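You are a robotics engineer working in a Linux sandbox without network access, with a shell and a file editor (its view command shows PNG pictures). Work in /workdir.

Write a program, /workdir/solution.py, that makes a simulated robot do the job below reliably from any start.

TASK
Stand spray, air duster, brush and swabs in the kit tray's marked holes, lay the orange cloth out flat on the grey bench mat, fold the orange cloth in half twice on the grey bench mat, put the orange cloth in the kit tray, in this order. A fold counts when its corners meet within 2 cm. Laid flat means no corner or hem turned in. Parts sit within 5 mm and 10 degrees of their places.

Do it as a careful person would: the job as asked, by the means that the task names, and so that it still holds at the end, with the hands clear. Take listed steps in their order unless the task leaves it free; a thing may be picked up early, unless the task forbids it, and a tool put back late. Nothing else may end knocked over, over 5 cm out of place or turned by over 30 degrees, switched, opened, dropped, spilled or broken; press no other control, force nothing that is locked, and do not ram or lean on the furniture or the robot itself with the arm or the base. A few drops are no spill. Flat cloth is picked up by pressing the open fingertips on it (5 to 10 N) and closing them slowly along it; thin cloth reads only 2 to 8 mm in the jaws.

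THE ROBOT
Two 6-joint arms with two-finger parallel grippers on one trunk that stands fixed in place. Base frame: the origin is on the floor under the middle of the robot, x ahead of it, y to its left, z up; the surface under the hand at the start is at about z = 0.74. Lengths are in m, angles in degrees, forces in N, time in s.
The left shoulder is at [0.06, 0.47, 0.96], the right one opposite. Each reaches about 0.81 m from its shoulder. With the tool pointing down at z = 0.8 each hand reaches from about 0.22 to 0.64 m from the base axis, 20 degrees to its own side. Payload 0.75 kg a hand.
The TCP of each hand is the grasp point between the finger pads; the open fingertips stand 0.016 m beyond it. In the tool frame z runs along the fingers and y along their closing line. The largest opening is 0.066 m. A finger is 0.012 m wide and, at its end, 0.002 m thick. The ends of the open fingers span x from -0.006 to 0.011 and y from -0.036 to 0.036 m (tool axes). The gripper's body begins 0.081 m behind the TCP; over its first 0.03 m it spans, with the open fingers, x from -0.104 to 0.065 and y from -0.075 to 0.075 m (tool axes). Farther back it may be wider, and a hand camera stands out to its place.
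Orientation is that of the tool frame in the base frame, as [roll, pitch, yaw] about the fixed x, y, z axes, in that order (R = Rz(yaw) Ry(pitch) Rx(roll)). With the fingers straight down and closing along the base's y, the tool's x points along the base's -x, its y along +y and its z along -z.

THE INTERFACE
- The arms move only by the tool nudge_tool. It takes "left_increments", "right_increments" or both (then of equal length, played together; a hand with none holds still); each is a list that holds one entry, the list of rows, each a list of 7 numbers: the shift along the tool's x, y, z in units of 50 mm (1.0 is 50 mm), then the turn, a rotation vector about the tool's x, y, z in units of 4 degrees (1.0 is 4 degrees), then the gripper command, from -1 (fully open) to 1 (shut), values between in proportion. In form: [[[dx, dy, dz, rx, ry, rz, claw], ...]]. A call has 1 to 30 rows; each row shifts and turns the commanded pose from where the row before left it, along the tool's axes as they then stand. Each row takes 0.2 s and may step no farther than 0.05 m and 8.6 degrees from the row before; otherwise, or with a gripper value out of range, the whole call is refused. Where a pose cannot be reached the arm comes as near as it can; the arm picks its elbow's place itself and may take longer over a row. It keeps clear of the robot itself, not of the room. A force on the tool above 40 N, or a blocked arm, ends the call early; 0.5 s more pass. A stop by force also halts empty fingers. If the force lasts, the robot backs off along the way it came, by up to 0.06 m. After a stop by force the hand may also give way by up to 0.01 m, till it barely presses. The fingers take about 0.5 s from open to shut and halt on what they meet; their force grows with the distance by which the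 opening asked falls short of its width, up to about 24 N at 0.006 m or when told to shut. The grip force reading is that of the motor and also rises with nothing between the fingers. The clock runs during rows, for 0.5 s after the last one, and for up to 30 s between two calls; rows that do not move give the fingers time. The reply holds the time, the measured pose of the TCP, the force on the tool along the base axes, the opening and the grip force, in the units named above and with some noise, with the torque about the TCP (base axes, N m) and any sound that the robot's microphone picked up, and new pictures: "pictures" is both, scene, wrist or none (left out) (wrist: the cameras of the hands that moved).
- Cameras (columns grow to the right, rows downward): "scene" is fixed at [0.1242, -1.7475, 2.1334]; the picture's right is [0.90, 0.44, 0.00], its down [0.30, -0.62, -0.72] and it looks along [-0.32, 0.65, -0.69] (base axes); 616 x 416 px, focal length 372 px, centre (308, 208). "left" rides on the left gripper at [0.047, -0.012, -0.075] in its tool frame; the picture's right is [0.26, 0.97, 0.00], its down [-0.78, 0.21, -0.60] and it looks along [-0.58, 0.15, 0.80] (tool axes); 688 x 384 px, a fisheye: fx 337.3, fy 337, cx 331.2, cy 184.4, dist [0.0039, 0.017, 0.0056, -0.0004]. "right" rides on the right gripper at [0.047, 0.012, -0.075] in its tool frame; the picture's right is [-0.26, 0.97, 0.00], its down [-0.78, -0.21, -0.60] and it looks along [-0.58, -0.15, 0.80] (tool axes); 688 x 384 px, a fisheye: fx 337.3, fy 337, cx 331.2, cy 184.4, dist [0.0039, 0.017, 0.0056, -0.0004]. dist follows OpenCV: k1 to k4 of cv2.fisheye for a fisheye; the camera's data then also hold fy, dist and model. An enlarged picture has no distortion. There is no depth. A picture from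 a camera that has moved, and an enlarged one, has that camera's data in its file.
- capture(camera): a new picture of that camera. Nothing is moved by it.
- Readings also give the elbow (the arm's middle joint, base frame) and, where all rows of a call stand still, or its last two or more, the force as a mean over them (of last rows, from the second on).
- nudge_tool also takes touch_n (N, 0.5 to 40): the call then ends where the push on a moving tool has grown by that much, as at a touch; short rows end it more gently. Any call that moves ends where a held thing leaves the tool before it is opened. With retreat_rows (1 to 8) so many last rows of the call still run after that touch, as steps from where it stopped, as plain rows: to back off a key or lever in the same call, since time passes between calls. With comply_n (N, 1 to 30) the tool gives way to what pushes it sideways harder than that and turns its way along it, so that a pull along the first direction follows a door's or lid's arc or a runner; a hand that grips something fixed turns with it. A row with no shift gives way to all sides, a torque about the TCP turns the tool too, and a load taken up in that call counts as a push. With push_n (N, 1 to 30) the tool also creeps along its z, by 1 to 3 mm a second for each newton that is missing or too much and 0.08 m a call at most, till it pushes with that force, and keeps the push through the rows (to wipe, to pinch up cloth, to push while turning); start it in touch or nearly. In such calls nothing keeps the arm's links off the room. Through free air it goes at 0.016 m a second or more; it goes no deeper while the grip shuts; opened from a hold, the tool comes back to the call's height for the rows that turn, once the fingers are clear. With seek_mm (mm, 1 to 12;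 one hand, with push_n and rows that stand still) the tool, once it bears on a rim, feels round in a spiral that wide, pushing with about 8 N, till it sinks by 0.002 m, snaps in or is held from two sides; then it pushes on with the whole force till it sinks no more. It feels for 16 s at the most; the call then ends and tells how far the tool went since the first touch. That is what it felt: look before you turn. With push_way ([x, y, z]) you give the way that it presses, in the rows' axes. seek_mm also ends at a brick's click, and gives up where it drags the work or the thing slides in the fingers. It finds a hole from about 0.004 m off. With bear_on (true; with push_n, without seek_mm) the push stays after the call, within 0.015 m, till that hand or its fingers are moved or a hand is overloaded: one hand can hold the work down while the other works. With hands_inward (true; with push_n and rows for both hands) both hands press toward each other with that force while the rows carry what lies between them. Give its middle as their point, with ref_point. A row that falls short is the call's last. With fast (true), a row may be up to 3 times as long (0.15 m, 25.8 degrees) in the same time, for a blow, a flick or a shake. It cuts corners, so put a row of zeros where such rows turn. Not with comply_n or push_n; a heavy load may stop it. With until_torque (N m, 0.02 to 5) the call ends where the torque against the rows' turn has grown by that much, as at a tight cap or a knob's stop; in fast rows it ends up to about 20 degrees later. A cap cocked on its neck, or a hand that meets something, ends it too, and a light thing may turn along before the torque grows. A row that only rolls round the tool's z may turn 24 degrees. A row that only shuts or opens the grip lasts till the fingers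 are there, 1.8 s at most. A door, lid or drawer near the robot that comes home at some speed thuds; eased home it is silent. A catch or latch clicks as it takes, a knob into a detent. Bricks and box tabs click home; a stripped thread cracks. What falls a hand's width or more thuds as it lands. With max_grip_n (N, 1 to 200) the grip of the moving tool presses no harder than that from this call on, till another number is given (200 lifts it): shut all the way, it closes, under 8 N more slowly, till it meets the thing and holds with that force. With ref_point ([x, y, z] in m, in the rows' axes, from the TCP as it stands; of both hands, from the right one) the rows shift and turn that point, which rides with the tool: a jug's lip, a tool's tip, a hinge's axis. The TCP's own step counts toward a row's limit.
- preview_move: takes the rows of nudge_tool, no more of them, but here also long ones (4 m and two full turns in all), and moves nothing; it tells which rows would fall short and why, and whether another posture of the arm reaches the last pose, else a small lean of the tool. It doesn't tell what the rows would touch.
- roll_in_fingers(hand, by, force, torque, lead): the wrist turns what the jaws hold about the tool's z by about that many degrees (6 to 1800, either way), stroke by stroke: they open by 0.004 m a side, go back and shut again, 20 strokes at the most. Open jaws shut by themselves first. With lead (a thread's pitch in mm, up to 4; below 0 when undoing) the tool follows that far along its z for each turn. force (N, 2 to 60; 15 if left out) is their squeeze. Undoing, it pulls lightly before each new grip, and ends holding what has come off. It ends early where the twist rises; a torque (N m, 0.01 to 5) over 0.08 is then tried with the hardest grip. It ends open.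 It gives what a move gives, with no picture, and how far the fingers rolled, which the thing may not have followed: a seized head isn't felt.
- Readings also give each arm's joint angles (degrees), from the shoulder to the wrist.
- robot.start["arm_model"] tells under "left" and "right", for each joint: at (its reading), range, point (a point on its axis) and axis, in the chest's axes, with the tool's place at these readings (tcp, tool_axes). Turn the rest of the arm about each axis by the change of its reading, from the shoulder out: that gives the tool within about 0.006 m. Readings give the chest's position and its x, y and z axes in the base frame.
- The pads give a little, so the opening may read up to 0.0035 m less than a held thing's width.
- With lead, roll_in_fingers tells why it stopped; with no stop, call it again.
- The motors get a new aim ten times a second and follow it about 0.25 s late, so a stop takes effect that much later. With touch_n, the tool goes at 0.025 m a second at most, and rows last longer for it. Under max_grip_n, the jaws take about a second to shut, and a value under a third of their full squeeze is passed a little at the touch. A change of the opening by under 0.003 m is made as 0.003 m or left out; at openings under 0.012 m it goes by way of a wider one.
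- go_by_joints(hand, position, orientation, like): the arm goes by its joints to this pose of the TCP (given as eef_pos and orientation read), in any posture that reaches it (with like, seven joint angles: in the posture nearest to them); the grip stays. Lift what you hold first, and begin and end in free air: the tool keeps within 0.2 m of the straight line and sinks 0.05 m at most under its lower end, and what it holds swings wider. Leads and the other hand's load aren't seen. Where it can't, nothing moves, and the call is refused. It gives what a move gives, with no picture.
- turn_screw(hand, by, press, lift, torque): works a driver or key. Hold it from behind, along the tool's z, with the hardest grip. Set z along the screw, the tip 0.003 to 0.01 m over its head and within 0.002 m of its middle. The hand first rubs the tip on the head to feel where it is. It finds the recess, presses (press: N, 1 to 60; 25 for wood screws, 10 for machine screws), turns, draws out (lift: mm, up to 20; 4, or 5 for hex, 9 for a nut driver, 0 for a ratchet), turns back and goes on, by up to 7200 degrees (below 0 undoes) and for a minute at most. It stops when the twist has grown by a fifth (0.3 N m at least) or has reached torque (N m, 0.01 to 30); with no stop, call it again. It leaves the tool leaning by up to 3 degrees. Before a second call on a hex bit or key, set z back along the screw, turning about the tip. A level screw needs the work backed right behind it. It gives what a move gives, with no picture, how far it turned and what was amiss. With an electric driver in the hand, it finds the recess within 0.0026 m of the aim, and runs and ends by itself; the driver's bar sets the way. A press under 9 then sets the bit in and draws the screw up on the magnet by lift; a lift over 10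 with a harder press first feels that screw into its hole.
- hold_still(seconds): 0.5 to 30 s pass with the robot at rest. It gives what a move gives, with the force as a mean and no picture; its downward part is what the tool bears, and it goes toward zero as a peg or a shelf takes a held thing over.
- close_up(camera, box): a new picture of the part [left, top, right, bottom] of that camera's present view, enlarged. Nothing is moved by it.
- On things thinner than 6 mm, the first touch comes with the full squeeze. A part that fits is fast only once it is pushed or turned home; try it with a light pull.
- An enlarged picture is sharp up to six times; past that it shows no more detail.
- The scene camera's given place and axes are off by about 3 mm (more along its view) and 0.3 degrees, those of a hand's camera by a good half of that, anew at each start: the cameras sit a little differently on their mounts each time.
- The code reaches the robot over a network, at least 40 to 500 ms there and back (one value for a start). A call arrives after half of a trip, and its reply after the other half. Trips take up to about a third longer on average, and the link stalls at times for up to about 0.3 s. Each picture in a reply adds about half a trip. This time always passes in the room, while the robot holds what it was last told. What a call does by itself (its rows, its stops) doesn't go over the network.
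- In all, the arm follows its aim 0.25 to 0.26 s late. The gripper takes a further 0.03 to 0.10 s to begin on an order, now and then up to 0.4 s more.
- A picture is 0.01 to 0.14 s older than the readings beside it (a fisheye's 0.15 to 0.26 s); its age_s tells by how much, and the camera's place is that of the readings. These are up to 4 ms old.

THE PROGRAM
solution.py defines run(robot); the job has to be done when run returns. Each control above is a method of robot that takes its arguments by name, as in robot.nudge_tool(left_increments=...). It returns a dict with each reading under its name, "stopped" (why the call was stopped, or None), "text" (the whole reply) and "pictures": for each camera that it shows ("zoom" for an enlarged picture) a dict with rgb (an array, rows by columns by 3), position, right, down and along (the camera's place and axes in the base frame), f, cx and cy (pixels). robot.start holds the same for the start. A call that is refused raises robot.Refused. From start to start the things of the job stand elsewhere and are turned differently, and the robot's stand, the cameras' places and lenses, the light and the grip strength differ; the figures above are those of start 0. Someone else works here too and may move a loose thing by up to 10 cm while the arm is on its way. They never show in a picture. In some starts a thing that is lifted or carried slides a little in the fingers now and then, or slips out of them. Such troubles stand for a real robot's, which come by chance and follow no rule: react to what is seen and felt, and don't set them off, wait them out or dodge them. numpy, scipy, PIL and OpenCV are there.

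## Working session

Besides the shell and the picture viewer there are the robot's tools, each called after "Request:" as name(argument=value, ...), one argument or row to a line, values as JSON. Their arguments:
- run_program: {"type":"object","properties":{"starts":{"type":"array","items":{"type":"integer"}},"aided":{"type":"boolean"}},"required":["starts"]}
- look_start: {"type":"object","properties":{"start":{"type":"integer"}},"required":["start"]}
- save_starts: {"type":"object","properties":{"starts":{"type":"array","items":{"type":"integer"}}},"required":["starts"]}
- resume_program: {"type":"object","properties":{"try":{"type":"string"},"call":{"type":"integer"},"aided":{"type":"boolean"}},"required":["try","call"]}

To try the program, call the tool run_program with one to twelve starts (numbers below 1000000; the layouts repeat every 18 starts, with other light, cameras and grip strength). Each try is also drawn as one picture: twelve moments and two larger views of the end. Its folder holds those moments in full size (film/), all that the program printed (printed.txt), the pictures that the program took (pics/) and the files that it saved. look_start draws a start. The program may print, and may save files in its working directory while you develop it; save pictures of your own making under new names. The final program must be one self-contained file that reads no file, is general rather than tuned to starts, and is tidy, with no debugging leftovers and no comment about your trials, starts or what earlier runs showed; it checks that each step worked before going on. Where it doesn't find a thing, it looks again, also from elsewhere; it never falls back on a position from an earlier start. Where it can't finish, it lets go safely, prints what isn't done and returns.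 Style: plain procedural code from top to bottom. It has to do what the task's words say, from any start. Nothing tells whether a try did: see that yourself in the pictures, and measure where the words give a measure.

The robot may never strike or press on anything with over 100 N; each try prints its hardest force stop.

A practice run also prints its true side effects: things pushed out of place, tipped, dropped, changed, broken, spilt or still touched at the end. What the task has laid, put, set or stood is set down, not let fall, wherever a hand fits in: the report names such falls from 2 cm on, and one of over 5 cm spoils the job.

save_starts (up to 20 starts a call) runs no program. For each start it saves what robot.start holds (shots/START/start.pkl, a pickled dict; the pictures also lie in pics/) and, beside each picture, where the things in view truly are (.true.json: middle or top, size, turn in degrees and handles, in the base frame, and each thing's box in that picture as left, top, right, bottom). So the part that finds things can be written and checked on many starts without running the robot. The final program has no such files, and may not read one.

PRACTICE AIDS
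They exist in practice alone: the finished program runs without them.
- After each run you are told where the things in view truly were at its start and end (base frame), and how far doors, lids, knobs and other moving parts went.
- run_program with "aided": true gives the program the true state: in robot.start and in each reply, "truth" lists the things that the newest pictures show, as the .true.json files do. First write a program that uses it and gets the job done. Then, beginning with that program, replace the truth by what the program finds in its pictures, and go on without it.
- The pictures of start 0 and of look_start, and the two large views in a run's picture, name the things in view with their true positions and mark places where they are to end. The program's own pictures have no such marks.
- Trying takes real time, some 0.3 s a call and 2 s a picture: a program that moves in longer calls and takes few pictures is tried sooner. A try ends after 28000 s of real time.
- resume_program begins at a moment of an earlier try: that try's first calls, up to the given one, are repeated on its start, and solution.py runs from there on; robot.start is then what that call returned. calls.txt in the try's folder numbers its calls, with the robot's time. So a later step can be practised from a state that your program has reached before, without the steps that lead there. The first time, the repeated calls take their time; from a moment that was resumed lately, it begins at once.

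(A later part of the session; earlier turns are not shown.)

```bash
cd /workdir; ls -d runs/* 2>/dev/null | tail; ls
```

```text
runs/129_start3
runs/129_start5
runs/129_start7
runs/129_start9
runs/130_start0
runs/130_start11
runs/130_start12
runs/130_start16
runs/130_start17
runs/130_start2
dev
pics
runs
shots
solution.py
start0
```

```bash
cd /workdir; cat dev/src/p70_cloth.py
```

```text
# ---------------------------------------------------------------- laying the cloth out

# The share of its way that the held hem has gone at each height. The cloth trails taut all along.
LAY = [(0, 1.03), (0.2, 0.99), (0.68, 0.845), (0.88, 0.789), (1, 0.766)]


def tray_side():
    """The y of the tray's left side."""
    return to_base(world.tray, box_points(*((-half, half) for half in TRAY_HALF), (0, 0)))[:, 1].max()


def work_centre():
    return np.array([0.42, max(0.0, tray_side() + 0.23), TABLE])


def plan_lay(holds, half, outward):
    """The longest clear way to hang the cloth up and draw it out over the mat, outward or toward the robot; or None."""
    frame = (0.0, work_centre()[1], 0.0)
    aside = frame[1] - half - SHOULDER["right"][1]
    for reach in (0.72, 0.70, 0.68, 0.66):
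        far = SHOULDER["right"][0] + np.sqrt((reach if outward else reach + 0.03) ** 2 - aside ** 2)
        if outward:
            begin, end, pitches = 0.25, min(far, 0.61), (0, 0, 10, 20, 25)
        else:
            begin, end, pitches = min(far, 0.66), max(0.28, world.mat[0] - MAT_HALF[0] + 0.065), (28, 22, 0, -20, -25)
        way = [(0.42, 1.0, half - 0.01, 0), (begin, 1.05, half, pitches[0])]
        way += [(begin + share * (end - begin), z, half, pitch) for (share, z), pitch in zip(LAY, pitches)]
        paths = abreast(frame, way, holds)
        poses = {hand: [leaning(hand, *place) for place in path] for hand, path in paths.items()}
        if (all(feasible(hand, poses[hand][3:], 0.03, least=0) for hand in HANDS)
                and min(map(hands_gap, *poses.values())) > 0.025):
            return paths
    return None


def plan_lift(shape, hem):
    """The best pinches for both hands at the ends of a stretch of the outline and their way from there, or None."""
    best = None
    for ends in (hem.ends, hem.ends[::-1]):
        if 210 < bearing(ends[0] - ends[1]) % 360 < 330:
            continue
        ways = [pinches(hand, shape, end, ends[0] - ends[1])[:10] for hand, end in zip(HANDS, ends)]
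        for grips in sorted(product(*ways), key=lambda pair: pair[0].cost + pair[1].cost):
            across = grips[0].point - grips[1].point
            swing = (270 - bearing(across)) % 360 - 180
            outward = np.cross(across, UP) @ (shape.middle - grips[0].point) < 0
            span = min(norm(first - second) for first in grips[0].tips for second in grips[1].tips)
            half = (span + hem.length - norm(ends[0] - ends[1])) / 2 + 0.005
            loss = 0.5 * (grips[0].cost + grips[1].cost) + 0.0001 * abs(swing)
            paths = ((best is None or loss < best.loss) and half > 0.065
                     and all(abs(grip.yaw + swing + 45 * SIDE[hand]) < 135 for hand, grip in zip(HANDS, grips))
                     and hands_gap(*(tip_pose(grip.point, grip.axes) for grip in grips)) > 0.03
                     and plan_lay({hand: tool(grip.yaw + swing) for hand, grip in zip(HANDS, grips)}, half, outward))
            if paths:
                loss += 0.5 * max(0, CLOTH + 0.01 - abs(paths["left"][-1][0] - paths["left"][1][0])[0])
                if best is None or loss < best.loss:
                    best = Bag(grips=dict(zip(HANDS, grips)), paths=paths, loss=loss)
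                    best.about = (round(float(swing)), bool(outward), round(float(half), 3), [int(g.yaw) for g in grips])  #DEV
    return best


def lift_and_lay(plan):
    """Hangs the cloth from both hands and draws it out over the mat. Returns where the held hem then lies."""
    pinch({hand: (grip.point, grip.axes) for hand, grip in plan.grips.items()})
    glide({hand: [(at_height(grip.point, ABOVE_ALL), grip.axes)] for hand, grip in plan.grips.items()}, 0.03)
    glide({hand: path[:2] for hand, path in plan.paths.items()}, 0.03, rest=2)
    carried()  #DEV
    glide({hand: path[2:] for hand, path in plan.paths.items()}, 0.03)
    carried()  #DEV
    unpinch(HANDS, 0.03)
    return np.array([at_height(path[-1][0], TABLE) for path in plan.paths.values()])


def plan_stroke(shape):
    """The longest way to draw the open cloth along by the corners of its near or its far hem, or None."""
    form = four_corners(shape)
    if shape.cover < 0.83 or form.sides.min() < 0.25 or abs(form.turned) > 15:
        return None
    along = unit(form.corners[1:3].sum(0) - form.corners[::3].sum(0))
    lengths = [length for length in (0.08, 0.065, 0.05, 0.035, 0.02) if length > 0.7 * (CLOTH - form.sides[::2].min())]
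    for length, (way, ends) in product(lengths, ((1, [2, 1]), (-1, [3, 0]))):
        corners, plan = form.corners[ends], {}
        for hand, corner in zip(HANDS, corners):
            outward = np.cross(UP, along) * SIDE[hand]
            near = level_grid(corner[:2] - 0.05, corner[:2] + 0.05, TABLE, CELL).reshape(-1, 3)
            inset = corner - 0.018 * (way * along + outward)
            start = near[np.argmin(norm(near - inset) + (depth_in(shape, near) < 0.015))]
            end = corners.mean(0) + length * way * along + (CLOTH / 2 + 0.004) * outward + start - corner
            for pitch, yaw in product(way * np.array([10, 20, 30, 40]), SIDE[hand] * np.array([0, -30, -60])):
                axes = tool(yaw, pitch)
                poses = [tip_pose(point, axes) for point in np.linspace(start, end, 3)]
                if hand not in plan and feasible(hand, poses, 0.02):
                    plan[hand] = start, end, axes
        if (len(plan) == 2 and norm(corners[0] - corners[1]) > 0.275 and form.bends[ends].min() > 50
                and within_mat([end for _, end, _ in plan.values()], 0.035)):
            return plan
    return None


def draw(shape, point, end, low):
    """Takes a point of the cloth's outline to another place with one hand. Returns whether a hand could."""
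    for hand in sorted(HANDS, key=lambda hand: norm(end - SHOULDER[hand])):
        for grip in pinches(hand, shape, point, np.zeros(3))[:1] if norm((end - SHOULDER[hand])[:2]) < 0.68 else ():
            log("fetch", hand, grip.point, end)  #DEV
            park(OTHER[hand])
            pinch({hand: (grip.point, grip.axes)})
            end = end + grip.point - point
            clear = room(np.linspace(grip.point, end, 12) + 0.04 * UP).min() > 0.06
            high = TABLE + 0.04 if low and clear else ABOVE_ALL
            glide({hand: [(at_height(grip.point, high), grip.axes), (at_height(end, high), grip.axes),
                          (at_height(end, TABLE + 0.025), grip.axes)]}, 0.025)
            unpinch([hand])
            return True
    return False


def free_hem(shape, hems):
    """Draws one of these hems along by its end to where both hands can take it. Returns whether that was possible."""
    for length, hem, way in product((0.03, 0.06, 0.09), hems, (1, -1)):
        first, last = hem.ends[::way]
        shift = length * unit(first - last)
        there = Bag(depth=shape.depth, origin=shape.origin + shift, middle=shape.middle + shift)
        end = first + shift + 0.02 * unit(shift)
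        if (within_mat(end, 0.03) and room(end + 0.05 * UP) > 0.04
                and plan_lift(there, Bag(ends=hem.ends + shift, length=hem.length))
                and draw(shape, first, end, low=True)):
            return True
    return False


def fetch(shape):
    """Draws the cloth to the middle of the free mat, and a small bundle open. Returns whether a hand could."""
    centre = work_centre()
    shift, bundle = centre - shape.middle, norm(shape.outline - shape.middle).max() < 0.125
    if bundle and norm(shift) < 0.12:
        shift = np.array([-0.1, 0.28, 0.0])
        points = sorted(shape.outline[::12], key=lambda point: point @ (-1, 1, 0))
    else:
        points = sorted(shape.outline[::12], key=lambda point: -point @ shift)
    bounds = (0.3, centre[1] - 0.12, 0), (0.55, centre[1] + 0.22, 1)
    return any(draw(shape, point, np.clip(point + shift, *bounds), low=not bundle) for point in points)


def within_mat(points, margin=0.0):
    return (abs(to_frame(world.mat, points)[..., :2]) < np.subtract(MAT_HALF, margin)).all()


def on_mat(shape):
    return within_mat(shape.outline) and room(shape.outline + 0.01 * UP).min() > 0


def lies_flat(shape, slack):
    """Whether the cloth lies square to the robot as a full square, with no corner or hem turned in."""
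    form = four_corners(shape)
    return (on_mat(shape) and abs(form.turned) < 20
            and shape.cover > 0.95 - 2 * slack and form.bends.min() > 61 - 500 * slack and form.dent < 0.012 + slack
            and form.sides.min() > CLOTH - 0.013 - slack and form.diagonals.min() > np.sqrt(2) * CLOTH - 0.014 - slack)


def lay_anew(shape, tried):
    """Lifts the cloth by its likeliest hem and lays it, or else fetches it nearer. Returns where the held hem lies."""
    hems = likely_hems(shape)
    # A stretch that was held last time, or missed, without the cloth coming open is less likely a hem.
    for hem in hems:
        times = (norm(tried[:, :, None] - hem.ends).min(1).max(1) < 0.07).sum()
        hem.score -= times * (0.08 if shape.cover < 0.8 else 0.05)
    hems = sorted(hems, key=lambda hem: -hem.score)[:5]
    value, plan = -1, None
    for hem in hems:
        option = plan_lift(shape, hem) if hem.score - 0.03 > value else None
        if option and hem.score - option.loss > value:
            value, plan = hem.score - option.loss, option
    log("hems", [(round(float(each.score), 3), each.ends[:, :2].round(3).tolist()) for each in hems[:3]], value, plan and (plan.about, round(float(plan.paths['left'][1][0][0]), 3), round(float(plan.paths['left'][-1][0][0]), 3), [(g.point[:2].round(3).tolist(), int(g.yaw)) for g in plan.grips.values()]))  #DEV
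    if plan is None or (value < hems[0].score - 0.09 and not world.fetched):
        better = [hem for hem in hems if hem.score > max(value + 0.08, 0.27)]
        moved = not world.fetched and free_hem(shape, better)
        world.fetched = True
        if moved or ((plan is None or norm(shape.middle - work_centre()) > 0.06) and fetch(shape)):
            return tried[:0]
        if plan is None:
            raise Failed("no hand can get at the orange cloth")
    world.fetched = False
    try:
        return lift_and_lay(plan)[None]
    except Missed:
        log("MISSED", sys.exc_info()[1])  #DEV
        drop_cloth()
        return np.vstack([tried, [[grip.point for grip in plan.grips.values()]]])


def lay_out(shape):
    """Lays the cloth anew and strokes it out until it is flat. Returns its silhouette."""
    # If the cloth lies folded already, its near side is no hem.
    tried, strokes, world.fetched = four_corners(shape).corners[None, ::3], 0, False
    for attempt in range(30):
        if lies_flat(shape, 0.001 * np.clip(attempt - 5, 0, 8)) and len(plan_first_fold(shape)) == 2:
            return shape
        DEV.attempts = getattr(DEV, "attempts", 0) + 1  #DEV
        if DEV.attempts > DEV.cap: break  #DEV
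        plan = plan_stroke(shape) if strokes < 3 else None
        try:
            if plan:
                strokes, tried = strokes + 1, tried + (plan["left"][1] - plan["left"][0]) / 2
                log("STROKE", [(a[:2].round(3).tolist(), b[:2].round(3).tolist(), tool_angles(h, c).round().tolist()) for h, (a, b, c) in plan.items()])  #DEV
                stroke(plan)
            else:
                strokes, tried = 0, lay_anew(shape, tried)
        except Missed:
            log("MISSED", sys.exc_info()[1])  #DEV
            drop_cloth()
        shape = see_cloth(work_centre())
    raise Failed("the orange cloth could not be laid out flat")


# ---------------------------------------------------------------- folding

# The way of the fingertips as they lay the hanging halves down toward the robot: x, z and the pitch of each hand.
FIRST_LAY = [(0.52, 0.895, 15), (0.39, 0.775, (14, 28)), (0.355, 0.756, (8, 30)), (0.325, 0.751, (3, 30))]
# By how much the strip's upper layer should lead the lower one: at least, at best and at most.
LEAD = 0.0055, 0.009, 0.016
# The way of the fingertips that carry the strip's left end over: how far before its right end, z, and the tool's lean.
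OVER = [(0.277, 0.78, 38), (0.24, 0.815, 22), (0.165, 0.835, 15), (0.112, 0.815, 10), (0.063, 0.785, 5),
        (0.041, 0.765, 0)]
OFF = [(0.012, 0.775, 0), (-0.006, 0.82, 0)]
# The height at which the fingertips then sweep the closed corner flat.
SWEEP = TABLE + 0.03


def plan_first_fold(shape):
    """The pinches at the middles of the left and the right hem, as far as the hands can get there."""
    *middles, rightward = side_middles(shape)
    plan = {}
    for (hand, middle), pitch in product(zip(HANDS, middles), (8, 16, 24, 32)):
        inward = SIDE[hand] * rightward
        point, axes = middle + 0.018 * inward, tool(bearing(inward), pitch)
        if hand not in plan and feasible(hand, [tip_pose(point, axes)], 0.05):
            plan[hand] = point, axes
    return plan


def fold_first(shape):
    """Lifts the cloth by both ends of its middle line and lays it as a strip, closed toward the robot.

    Returns its silhouette.
    """
    plan = plan_first_fold(shape)
    pinch(plan, 0.05)
    holds, half = {hand: tool(-90 * SIDE[hand], 8) for hand in HANDS}, CLOTH / 2 - 0.011
    left, right = (plan[hand][0] for hand in HANDS)
    here = (*(left + right)[:2] / 2, np.radians(bearing(left - right) - 90))
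    there = (0.0, min(max(0.085, tray_side() + 0.3), world.mat[1] + MAT_HALF[1] - 0.175), 0.0)
    glide(abreast(here, [(0, 0.84, half, 0), (0, 0.91, half, 0)], holds), 0.025)
    glide(abreast(there, [(x, 0.935, half, 15) for x in (0.555, 0.535)], holds), 0.025)
    carried()  #DEV
    steer(abreast(there, [(x, z, half, pitch) for x, z, pitch in FIRST_LAY], holds))
    unpinch(HANDS, 0.03, back=0.02)
    return see_cloth((0.40, there[1]), 2, 0.42)


def folded_once(shape):
    form = four_corners(shape)
    return (on_mat(shape) and abs(form.sides[1::2] - CLOTH).max() < 0.014 and 0.14 < form.sides[::2].min()
            and form.sides[::2].max() < 0.169 and form.dent < 0.014 and form.bulge < 0.022 and abs(form.turned) < 12)


def right_end(strip):
    """The strip's right end, a little way in from its far hems."""
    corner, rightward = four_corners(strip).corners[1], side_middles(strip)[2]
    insets = np.linspace(0.012, 0.028, 5)[:, None] * np.cross(UP, rightward)
    return np.mean([on_outline(strip, point, rightward) for point in corner - insets], 0)


def nudge_layer(point, way, length):
    """Slides the cloth's top layer a short way under the right hand's fingertips."""
    hand, width, ahead = "right", 0.014, np.cross(UP, way)
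    axes = leaning(hand, point, tool(bearing(-way), 10))[1]
    world.jaws[hand] = width
    hover({hand: (point, axes)}, TABLE + 0.012)
    press_along(hand, [(tip(hand), axes)], [width])
    # The fingertips stray toward the shoulder, both as they press and as they rise, so they aim a little ahead.
    start, gone = tip(hand), 0.0
    for _ in range(10):
        press_along(hand, [(start + (gone + 0.004) * (way + 0.35 * ahead), axes)], [width])
        gone = (tip(hand) - start) @ way
        if gone > length:
            break
    position, axes = at_height(reading(hand)[0], world.command[hand][0][2]), world.command[hand][1]
    send({hand: [(position + rise * (UP + 0.15 * ahead), axes, width) for rise in (0.004, 0.012, 0.025, 0.04, 0.06)]})
    pat("lifted")  #DEV
    recommand(hand, *reading(hand))


def lead(strip):
    return top_step(strip, "left", TABLE + 0.008)


def lead_upper_layer(strip):
    """Gives the strip's upper layer a small lead to the right. Returns the new silhouette.

    It will be the inner one of the second fold and so come out longer; this shares that between both its ends.
    """
    for _ in range(4):
        log("lead", lead(strip) * 1000)  #DEV
        order_y(keep=True)  #DEV
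        if lead(strip) >= LEAD[0]:
            break
        rightward = side_middles(strip)[2]
        point = right_end(strip) - 0.045 * rightward - 0.004 * np.cross(UP, rightward)
        nudge_layer(point, rightward, min(LEAD[1] - lead(strip), 0.007))
        strip = see_cloth(strip.middle, 2, 0.42)
    return strip


def fold_second(shape):
    """Folds the strip's left half over the right one. Returns the square's silhouette."""
    def along(way):
        return {"left": [(at_height(end - before * rightward, z), facing("left", rightward, lean))
                         for before, z, lean in way]}

    start, _, rightward = side_middles(shape)
    park("right")
    scoop("left", start, rightward, SCOOP)
    end = tip("left") + (right_end(shape) - tip("left")) @ rightward * rightward + 0.002 * np.cross(UP, rightward)
    log("ends", start, end)  #DEV
    pat("scooped")  #DEV
    steer(along(OVER), 0.03)
    film(end + [0, 0.06, 0.04], 0.13)  #DEV
    open_gently(["left"], 0.03)
    pat("opened")  #DEV
    glide(along(OFF), 0.015)
    pat("off")  #DEV
    corner, axes = end - 0.04 * np.cross(UP, rightward), tool(bearing(-rightward) - 180)
    world.jaws["left"] = 0.045
    glide({"left": [(at_height(corner - 0.075 * rightward, z), axes) for z in (0.83, SWEEP + 0.006)]}, 0.03)
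    steer({"left": [(at_height(corner - before * rightward, SWEEP), axes) for before in (0.06, 0.0)]}, 0.02)
    return see_cloth(end - 0.08 * rightward, 3, 0.34)


def folded_twice(strip, shape, slack):
    """Whether the strip has become a square, its upper half neither standing out at the corners nor falling short."""
    before, form = four_corners(strip).corners, four_corners(shape)
    rightward = side_middles(strip)[2]
    crease = ((shape.outline - before.mean(0)) @ rightward).min()
    log("square", norm(form.corners - before)[:2] * 1000, crease * 1000, "step", top_step(shape, "right", TABLE + 0.018) * 1000)  #DEV
    return (on_mat(shape) and norm(form.corners - before)[:2].max() < 0.019 and -0.011 < crease < 0.014
            and 0.135 < form.sides.min() and form.sides.max() < 0.172 and max(form.dent, form.bulge) < 0.016
            and top_step(shape, "right", TABLE + 0.018) < 0.019 + slack)


# ---------------------------------------------------------------- putting the cloth in the tray

# The way of the fingertips in the tray's frame, over its left wall and down into the basin, with the tool's lean.
INTO_TRAY = [((-0.015, 0.15, 0.82), -15), ((-0.03, 0.06, 0.83), -3),
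             ((-0.028, -0.005, 0.82), 3), ((-0.024, -0.03, 0.795), 4), ((-0.024, -0.028, 0.765), 4)]
# The fingers leave toward the loose corners, which combs the lowest layer straight.
OUT_OF_TRAY = [((-0.005, -0.05, 0.772), 5), ((0.02, -0.08, 0.795), 12)]
CARRY_LEAN = 33


def stowed(shape, slack):
    """Whether the cloth lies in the tray's basin, still folded and with its corners together."""
    log("tray step", top_step(shape, "right", TABLE + 0.022) * 1000)  #DEV
    return (basin_depth(shape.outline).min() > -0.008 and 0.22 < shape.cover < 0.3
            and four_corners(shape).sides.max() < 0.18 and top_step(shape, "right", TABLE + 0.022) < 0.0208 + slack)


def draw_into_tray(shape):
    """Takes the folded cloth by its right side and draws it low over the tray's wall.

    It stays flat that way, so its layers keep their places. Returns its silhouette there, or None.
    """
    hand, (_, edge, ahead) = "right", side_middles(shape)
    park("left")
    find_tray_again()
    scoop(hand, edge + 0.022 * np.cross(UP, ahead), -ahead, DEEP_SCOOP)
    pat("scooped")  #DEV
    turned = np.degrees(world.tray[2])
    path = [(to_base(world.tray, point), tool(turned + yaw, 0, CARRY_LEAN)) for point, yaw in INTO_TRAY]
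    first = at_height(tip(hand) + 0.015 * unit(path[0][0] - tip(hand)), tip(hand)[2] + 0.012)
    steer({hand: [(first, facing(hand, -ahead, CARRY_LEAN)), *path]}, 0.03)
    film((world.tray[0] - 0.03, world.tray[1], 0.78), 0.15, "down")  #DEV
    open_gently([hand], 0.044)
    pat("opened")  #DEV
    steer({hand: [(to_base(world.tray, point), turn((0, -np.radians(pitch), 0)) @ pose(hand)[1])
                  for point, pitch in OUT_OF_TRAY]}, 0.02)
    pat("off")  #DEV
    views = watch(to_base(world.tray, (-0.04, 0.06, 0)), 0.4, [hand])
    film((world.tray[0] - 0.03, world.tray[1], 0.78), 0.15, "end")  #DEV
    shape = silhouette(views, TABLE + 0.016)
    report(shape)  #DEV
    pat("end")  #DEV
    return shape
```

```bash
cd /workdir; cat dev/src/p65_pinch.py dev/src/p80_run.py
```

```text
# ---------------------------------------------------------------- handling cloth
# Here a hand's place is that of its fingertips, with the tool's axes.

FINGERTIP = np.array([0.0035, 0, TIP])
WRIST_POINTS = box_points((-0.03, 0.03), (-0.03, 0.03), (-0.23, -0.11))[::3]
ABOVE_ALL = 0.90
PINCH = 0.045


def tip(hand):
    position, axes = pose(hand)
    return position + axes @ FINGERTIP


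def tip_pose(point, axes):
    return np.asarray(point, float) - axes @ FINGERTIP, axes


def leaning(hand, point, axes):
    """The pose with the fingertips at a point and the tool leant toward the shoulder no more than reach asks."""
    hinge = np.cross(unit(at_height(point - SHOULDER[hand], 0)), UP)
    options = []
    for lean in np.radians(sorted(range(-30, 76, 2), key=lambda angle: abs(angle - 0.1))):
        goal = tip_pose(point, turn(hinge * lean) @ axes)
        options.append((ease(hand, *goal), goal))
        if options[-1][0] > 2:
            break
    return max(options, key=lambda option: option[0])[1]


def glide(paths, step=0.035, rest=0):
    """Takes the fingertips of one hand or both through lists of places, leaning the tools as reach asks."""
    last = {hand: (tip(hand), pose(hand)[1]) for hand in paths}
    poses = {hand: [] for hand in paths}
    for goals in zip(*paths.values()):
        goals = {hand: (np.asarray(point, float), axes) for hand, (point, axes) in zip(paths, goals)}
        count = 1 + int(max(max(norm(point - last[hand][0]) / (1.9 * step),
                                norm(tool_angles(hand, axes) - tool_angles(hand, last[hand][1])) / 14)
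                            for hand, (point, axes) in goals.items()))
        for hand, goal in goals.items():
            places = between(hand, last[hand], goal, np.arange(1, count + 1) / count)
            poses[hand] += [leaning(hand, *place) for place in places]
        last = goals
    for _ in range(4):
        stopped = move(poses, step, rest)
        if not stopped:
            return
        # Cloth that shifts in the jaws ends a call, though it may well be held still.
        if "left the tool" not in stopped:
            break
        done = np.argmin(sum(norm([position - pose(hand)[0] for position, _ in path]) for hand, path in poses.items()))
        poses = {hand: path[done:] for hand, path in poses.items()}
    raise Missed(stopped)


def steer(paths, step=0.025):
    """Like glide, but step by step, each making up for what the joints' friction held back."""
    last = {hand: (tip(hand), pose(hand)[1]) for hand in paths}
    for goals in zip(*paths.values()):
        goals = dict(zip(paths, goals))
        count = 1 + int(max(max(norm(point - last[hand][0]) / step, norm(turn_between(last[hand][1], axes)) / 0.12)
                            for hand, (point, axes) in goals.items()))
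        for share in np.arange(1, count + 1) / count:
            poses = {hand: leaning(hand, *between(hand, last[hand], goal, [share])[0]) for hand, goal in goals.items()}
            stopped = send(rows_toward({hand: motor_pose(hand, *wanted) for hand, wanted in poses.items()}))
            log("lag", [(((world.command[hand][0] - reading(hand)[0]) * 1000).round().tolist(), round(float(np.degrees(norm(turn_between(reading(hand)[1], world.command[hand][1])))), 1), force(hand).tolist(), (tip(hand) * 1000).round().tolist()) for hand in goals]) if getattr(DEV, "lag", 0) else 0  #DEV
            if stopped and "left the tool" not in stopped:
                raise Missed(stopped)
        pat("steer")  #DEV
        last = goals


def rows_toward(wanted, least=2):
    """Rows that shift and turn each hand's command by as much as its reading is off a pose in motor terms."""
    offsets = {hand: (position - reading(hand)[0], turn_between(reading(hand)[1], axes))
               for hand, (position, axes) in wanted.items()}
    count = max(least, *(1 + int(max(norm(shift) / 0.04, norm(twist) / 0.13)) for shift, twist in offsets.values()))
    rows = {}
    for hand, (shift, twist) in offsets.items():
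        position, axes = world.command[hand]
        rows[hand] = [(position + part * shift, turn(part * twist) @ axes, world.jaws[hand])
                      for part in np.arange(1, count + 1) / count]
    return rows


def hands_gap(left, right):
    clouds = [swept(np.vstack([hand_points(0.03)[::2], WRIST_POINTS]), [each])[0] for each in (left, right)]
    return norm(clouds[0][:, None] - clouds[1]).min()


def watching(hand, centre, distance):
    """A place from which the hand's camera has a point in the middle of what the fingers leave free."""
    hinge = np.cross(unit(at_height(centre - SHOULDER[hand], 0) - [0.1, 0, 0]), UP)
    for lean in range(14, 50, 2):
        axes = turn(hinge * np.radians(lean)) @ tool(-10 * SIDE[hand])
        position = centre - axes @ (CAMERA + [-0.1 * distance, 0, distance])
        if ease(hand, position, axes) > 3:
            break
    return position + axes @ FINGERTIP, axes


def watch(centre, distance, hands=HANDS):
    """Pictures of a place on the bench from above."""
    paths = {}
    for hand in hands:
        world.jaws[hand] = OPEN
        paths[hand] = [(at_height(tip(hand), max(tip(hand)[2], ABOVE_ALL)), pose(hand)[1]),
                       watching(hand, at_height(centre, TABLE) + [0, 0.045 * SIDE[hand], 0], distance)]
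    glide(paths, 0.045, rest=2)
    return [look(hand, OVERVIEW) for hand in hands]


def see_cloth(centre, layers=1, distance=0.47):
    """The cloth's silhouette; where it isn't wholly in view, the hands look from elsewhere too."""
    views = []
    for places in (STOCK_LOOKS, SURVEY[1:5], SECOND_SURVEY):
        DEV.tag = "layers%d" % layers  #DEV
        views += watch(centre, distance)
        DEV.tag = ""  #DEV
        shape = silhouette(views, TABLE + 0.004 * layers)
        if shape is None:
            views += look_round(places)
            shape = silhouette(views, TABLE + 0.004 * layers)
        if shape is not None:
            report(shape)  #DEV
            if shape.whole or places is SECOND_SURVEY:
                return shape
            centre, distance = shape.middle, 0.5
    raise Failed("the orange cloth was not found")


def bear_down(hands, newtons):
    """Lowers the fingertips until they press with about this force."""
    for _ in range(12):
        rows = {}
        for hand in hands:
            short = newtons - force(hand)[2]
            if short > 0.2 * newtons:
                position, axes = world.command[hand]
                way = UP + 0.5 * unit(at_height(position - SHOULDER[hand], 0)) * (short > 2.5 and force(hand)[2] > 2.5)
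                rows[hand] = [(position - way * min(0.004, short * 0.0006), axes, world.jaws[hand])]
        if not rows:
            return
        send(rows)


def hover(goals, z):
    """Brings the fingertips to just over their places, from straight above."""
    paths = {}
    for hand, (point, axes) in goals.items():
        level = max(tip(hand)[2], z + 0.02) if norm((tip(hand) - point)[:2]) < 0.07 else ABOVE_ALL
        paths[hand] = [(at_height(tip(hand), max(tip(hand)[2], level)), pose(hand)[1]),
                       (at_height(point, min(level, ABOVE_ALL)), axes), (at_height(point, min(level, z + 0.05)), axes)]
    glide(paths, 0.04)
    poses = {hand: tip_pose(at_height(point, z), axes) for hand, (point, axes) in goals.items()}
    stopped = move({hand: [(position + 0.008 * UP, axes)] for hand, (position, axes) in poses.items()}, 0.02)
    if stopped or move({hand: [(position + (position - pose(hand)[0]) * [1, 1, 0], axes)]
                        for hand, (position, axes) in poses.items()}, 0.02):
        raise Missed("the way down to the cloth is blocked")


def shut(hands, push):
    """Shuts the jaws slowly while they press on the cloth."""
    for _ in range(4):
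        bear_down(hands, push)
        widths = [*np.arange(max(opening(hand) for hand in hands) - 0.005, 0.011, -0.005), 0.0]
        if not send({hand: [(*world.command[hand], width) for width in widths] for hand in hands}):
            return


def holds_cloth(hand):
    return 0.0012 < opening(hand) < 0.03


def pinch(goals, width=PINCH):
    """Pinches up the cloth at the given places and lifts it a little."""
    for more in range(3):
        for hand in goals:
            world.jaws[hand] = min(width + 0.007 * more, OPEN)
        hover(goals, TABLE + 0.006)
        bear_down(goals, 9 + 2 * more)
        log("down", [(hand, (tip(hand) - at_height(goals[hand][0], TABLE)) * 1000, force(hand)[2]) for hand in goals])  #DEV
        shut(goals, 9 + 2 * more)
        glide({hand: [(tip(hand) + 0.025 * UP, axes)] for hand, (_, axes) in goals.items()}, 0.012)
        log("pinched", [opening(hand) for hand in goals])  #DEV
        goals = {hand: goal for hand, goal in goals.items() if not holds_cloth(hand)}
        if not goals:
            return
    raise Missed("the cloth could not be pinched")


def open_gently(hands, width):
    for hand in hands:
        world.jaws[hand] = max(opening(hand), 0.008)
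    set_jaws({hand: width for hand in hands}, rows=round(width / 0.007))


def unpinch(hands, width=0.035, back=0.05):
    """Opens the jaws and draws them back, then up, off the cloth."""
    open_gently(hands, width)
    glide({hand: [(tip(hand) - back * pose(hand)[1][:, 2] + (0.055 - back) * UP, pose(hand)[1])]
           for hand in hands}, 0.015)


# How a folded cloth is scooped: how far the lower fingertip is under its edge and how far along it, the opening,
# and the tool's lean.
SCOOP = [(-0.015, -0.042, 0.055, 56), (-0.004, -0.038, 0.055, 56), (0.005, -0.023, 0.055, 56),
         (0.014, -0.008, 0.05, 56), (0.022, -0.002, 0.034, 52), (0.029, 0, 0.014, 47)]
DEEP_SCOOP = [(-0.011, -0.065, 0.064, 47), (0.003, -0.06, 0.064, 53), (0.012, -0.044, 0.064, 57),
              (0.021, -0.027, 0.064, 57), (0.03, -0.011, 0.056, 56), (0.038, -0.002, 0.038, 52), (0.044, 0, 0.02, 47)]


def press_along(hand, places, widths):
    """Slides the fingertips through places, with an opening for each, while they press down lightly."""
    poses = [motor_pose(hand, *tip_pose(*place)) for place in places]
    for before, (position, axes), width in zip(poses[:1] + poses, poses, widths):
        height = reading(hand)[0][2] + position[2] - before[0][2]
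        rows = rows_toward({hand: (at_height(position, height), axes)}, 8)[hand]
        openings = np.linspace(world.jaws[hand], width, len(rows) + 1)[1:]
        send({hand: [(*row[:2], value) for row, value in zip(rows, openings)]},
             push_n=3, push_way=(-world.command[hand][1][2]).tolist())
        pat("press %.1f" % force(hand)[2])  #DEV


def facing(hand, inward, lean):
    """The tool with its fingers leant to point inward, one of them over the other."""
    return tool(bearing(-inward * SIDE[hand]) - 90, 0, -SIDE[hand] * lean)


def scoop(hand, edge, inward, steps):
    """Takes all layers at an edge: one fingertip slides under them along the mat while the other comes down on top.

    The finger lies as flat as it can, so that the hems ride up on it instead of being pushed ahead of it.
    """
    along, places = np.cross(UP, inward) * SIDE[hand], []
    for under, aside, width, lean in steps:
        gap = (width / 2 + 0.001) * turn(along * np.radians(lean) * -SIDE[hand]) @ inward
        places.append((edge + under * inward + aside * along + gap, facing(hand, inward, lean)))
    log("scoop room", [round(1000 * float(room(swept(np.vstack([hand_points(step[2]), WRIST_POINTS]), [tip_pose(*place)])).min())) for place, step in zip(places, steps)])  #DEV
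    if not all(feasible(hand, [tip_pose(*place)], width, 0.005) for place, (*_, width, _) in zip(places, steps)):
        raise Missed("there is no room beside the folded cloth")
    world.jaws[hand] = steps[0][2]
    hover({hand: places[0]}, places[0][0][2] + 0.004)
    press_along(hand, places, [step[2] for step in steps])
    set_jaws({hand: 0.0}, rest=2)
    log("scooped", opening(hand), (tip(hand) - edge) * 1000)  #DEV
    steer({hand: [(tip(hand) + 0.012 * UP, pose(hand)[1])]})
    recommand(hand, *reading(hand))
    if not holds_cloth(hand):
        raise Missed("the folded cloth could not be taken")


def stroke(plan):
    """Slides the fingertips of both hands from a start to an end, pressing lightly, and lifts them.

    The cloth comes along, which pulls out ripples and unrolls what is tucked under behind.
    """
    for hand in plan:
        world.jaws[hand] = 0.014
    hover({hand: (start, axes) for hand, (start, _, axes) in plan.items()}, TABLE + 0.006)
    for _ in range(10):
        bear_down(plan, 4)
        paths = {}
        for hand, (start, end, _) in plan.items():
            way, rest = unit(end - start), at_height(end - tip(hand), 0)
            if rest @ way > 0.1 * norm(end - start):
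                position, axes = true_pose(hand, *world.command[hand])
                shift = way * min(rest @ way + 0.001, 0.04) + 0.7 * (rest - way * (rest @ way))
                paths[hand] = [(position + shift + np.clip(force(hand)[2] - 6, 0, 5) * 0.0006 * UP, axes)]
        if not paths or move(paths, 0.01):
            break
    glide({hand: [(tip(hand) + 0.05 * UP, axes)] for hand, (_, _, axes) in plan.items()}, 0.02)


def drop_cloth():
    """Lowers whatever cloth is still held as far as there is room, and lets go of it."""
    for hand in HANDS:
        if world.jaws[hand] == 0:
            for drop in np.arange(tip(hand)[2] - TABLE - 0.03, 0, -0.02):
                goal = leaning(hand, tip(hand) - drop * UP, pose(hand)[1])
                if ease(hand, *goal) > 0 and route_margin(hand, [pose(hand), goal], hand_points(OPEN), None) > -0.01:
                    move({hand: [goal]}, 0.02)
                    break
    set_jaws({hand: max(world.jaws[hand], PINCH) for hand in HANDS}, rows=3)


def feasible(hand, poses, width, margin=0.012, least=3):
    """Whether a hand with this opening can take these poses, clear of everything but the cloth."""
    return (min(ease(hand, position + lift * UP, axes) for position, axes in poses for lift in (0, 0.02)) > least
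            and room(swept(np.vstack([hand_points(width), WRIST_POINTS]), poses)).min() > margin)


def pinches(hand, shape, point, hem):
    """Ways to pinch the cloth close to a point of its outline, the best first: those that close across the hem."""
    near = level_grid(point[:2] - 0.06, point[:2] + 0.06, TABLE, CELL).reshape(-1, 3)
    found = []
    for yaw in np.arange(-165, 166, 15) - 45 * SIDE[hand]:
        half = heading(yaw + 90) * PINCH / 2
        fits = near[np.minimum(depth_in(shape, near + half), depth_in(shape, near - half)) > 0.009]
        if not len(fits):
            continue
        centre = fits[np.argmin(norm(fits - point))]
        for pitch in (0, 10, -10, 20, -20, 30, 40):
            goal = tip_pose(centre, tool(yaw, pitch))
            if feasible(hand, [goal], PINCH + 0.01):
                cost = (norm(centre - point) + 0.025 * (heading(yaw + 90) @ unit(hem)) ** 2 + 0.0001 * abs(pitch - 5)
                        + 0.00008 * max(0, abs(yaw + 45 * SIDE[hand]) - 60))
                found.append(Bag(cost=cost, point=centre, yaw=yaw, axes=goal[1], tips=(centre + half, centre - half)))
                break
    return sorted(found, key=lambda each: each.cost)


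def abreast(frame, way, holds):
    """Paths for both hands along a frame's x, one to each side.

    A row of the way: x, z, half their span, and the pitch; x and pitch are for both hands or a pair.
    """
    return {hand: [(to_base(frame, (np.resize(x, 2)[index], SIDE[hand] * half, z)),
                    turn(UP * frame[2]) @ turn((0, -np.radians(np.resize(pitch, 2)[index]), 0)) @ holds[hand])
                   for x, z, half, pitch in way] for index, hand in enumerate(HANDS)}


# ---------------------------------------------------------------- the job

def fold_and_stow(shape, slack):
    """One go at folding the flat cloth twice and putting it in the tray. Returns whether all of that came out true."""
    strip = fold_first(shape)
    log("FOLDED1", folded_once(strip))  #DEV
    order_y()  #DEV
    if not folded_once(strip):
        return False
    strip = lead_upper_layer(strip)
    if lead(strip) > LEAD[2]:
        return False
    shape = fold_second(strip)
    pat("mat")  #DEV
    film(shape.middle + 0.02 * UP, 0.12, "square")  #DEV
    log("FOLDED2", folded_twice(strip, shape, slack))  #DEV
    if not folded_twice(strip, shape, slack):
        return False
    world.done += 1
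    shape = draw_into_tray(shape)
    if DEV.start in DEV.refuse: DEV.refuse = (); return False  #DEV
    return shape is not None and stowed(shape, slack)


def put_cloth_away():
    """Spreads, folds and stows the cloth, and begins anew wherever a fold has come out untrue."""
    world.heap = []
    park(*HANDS)
    for attempt in range(9):
        world.done = len(ITEMS)
        DEV.attempts = 0  #DEV
        shape = lay_out(see_cloth(work_centre()))
        world.done += 1
        log("FLAT")  #DEV
        try:
            if fold_and_stow(shape, 0.001 * max(attempt - 4, 0)):
                log("END")  #DEV
                return
        except Missed:
            log("MISSED", sys.exc_info()[1])  #DEV
            drop_cloth()
    raise Failed("the orange cloth did not keep its folds")


def let_go_of_all():
    for hand in list(world.held):
        put_down(hand)
        world.jaws[hand] = OPEN
        move({hand: [pose(hand)]}, rest=3)
    drop_cloth()


def run(robot):
    robot = Spy(robot)  #DEV
    begin(robot)
    steps = ["stand the %s in its hole" % name for name in ITEMS]
    steps += ["lay the cloth out flat", "fold it twice", "put it in the kit tray"]
    try:
        take_stock(calibrate())
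        log('calibrated', world.debug, world.mat, world.tray); pickle.dump((world.error, world.mat, world.tray, world.cast), open('cal.pkl', 'wb'))  #DEV
        for name in ITEMS:
            stand_item(name)
            world.done += 1
        log('ITEMS DONE')  #DEV
        put_cloth_away()
    except (Failed, robot.Refused) as trouble:
        log('FAILED', trouble)  #DEV
        print("Stopped because %s. Not done: %s." % (trouble, "; ".join(steps[world.done:])))
        let_go_of_all()
    park(*HANDS)
```

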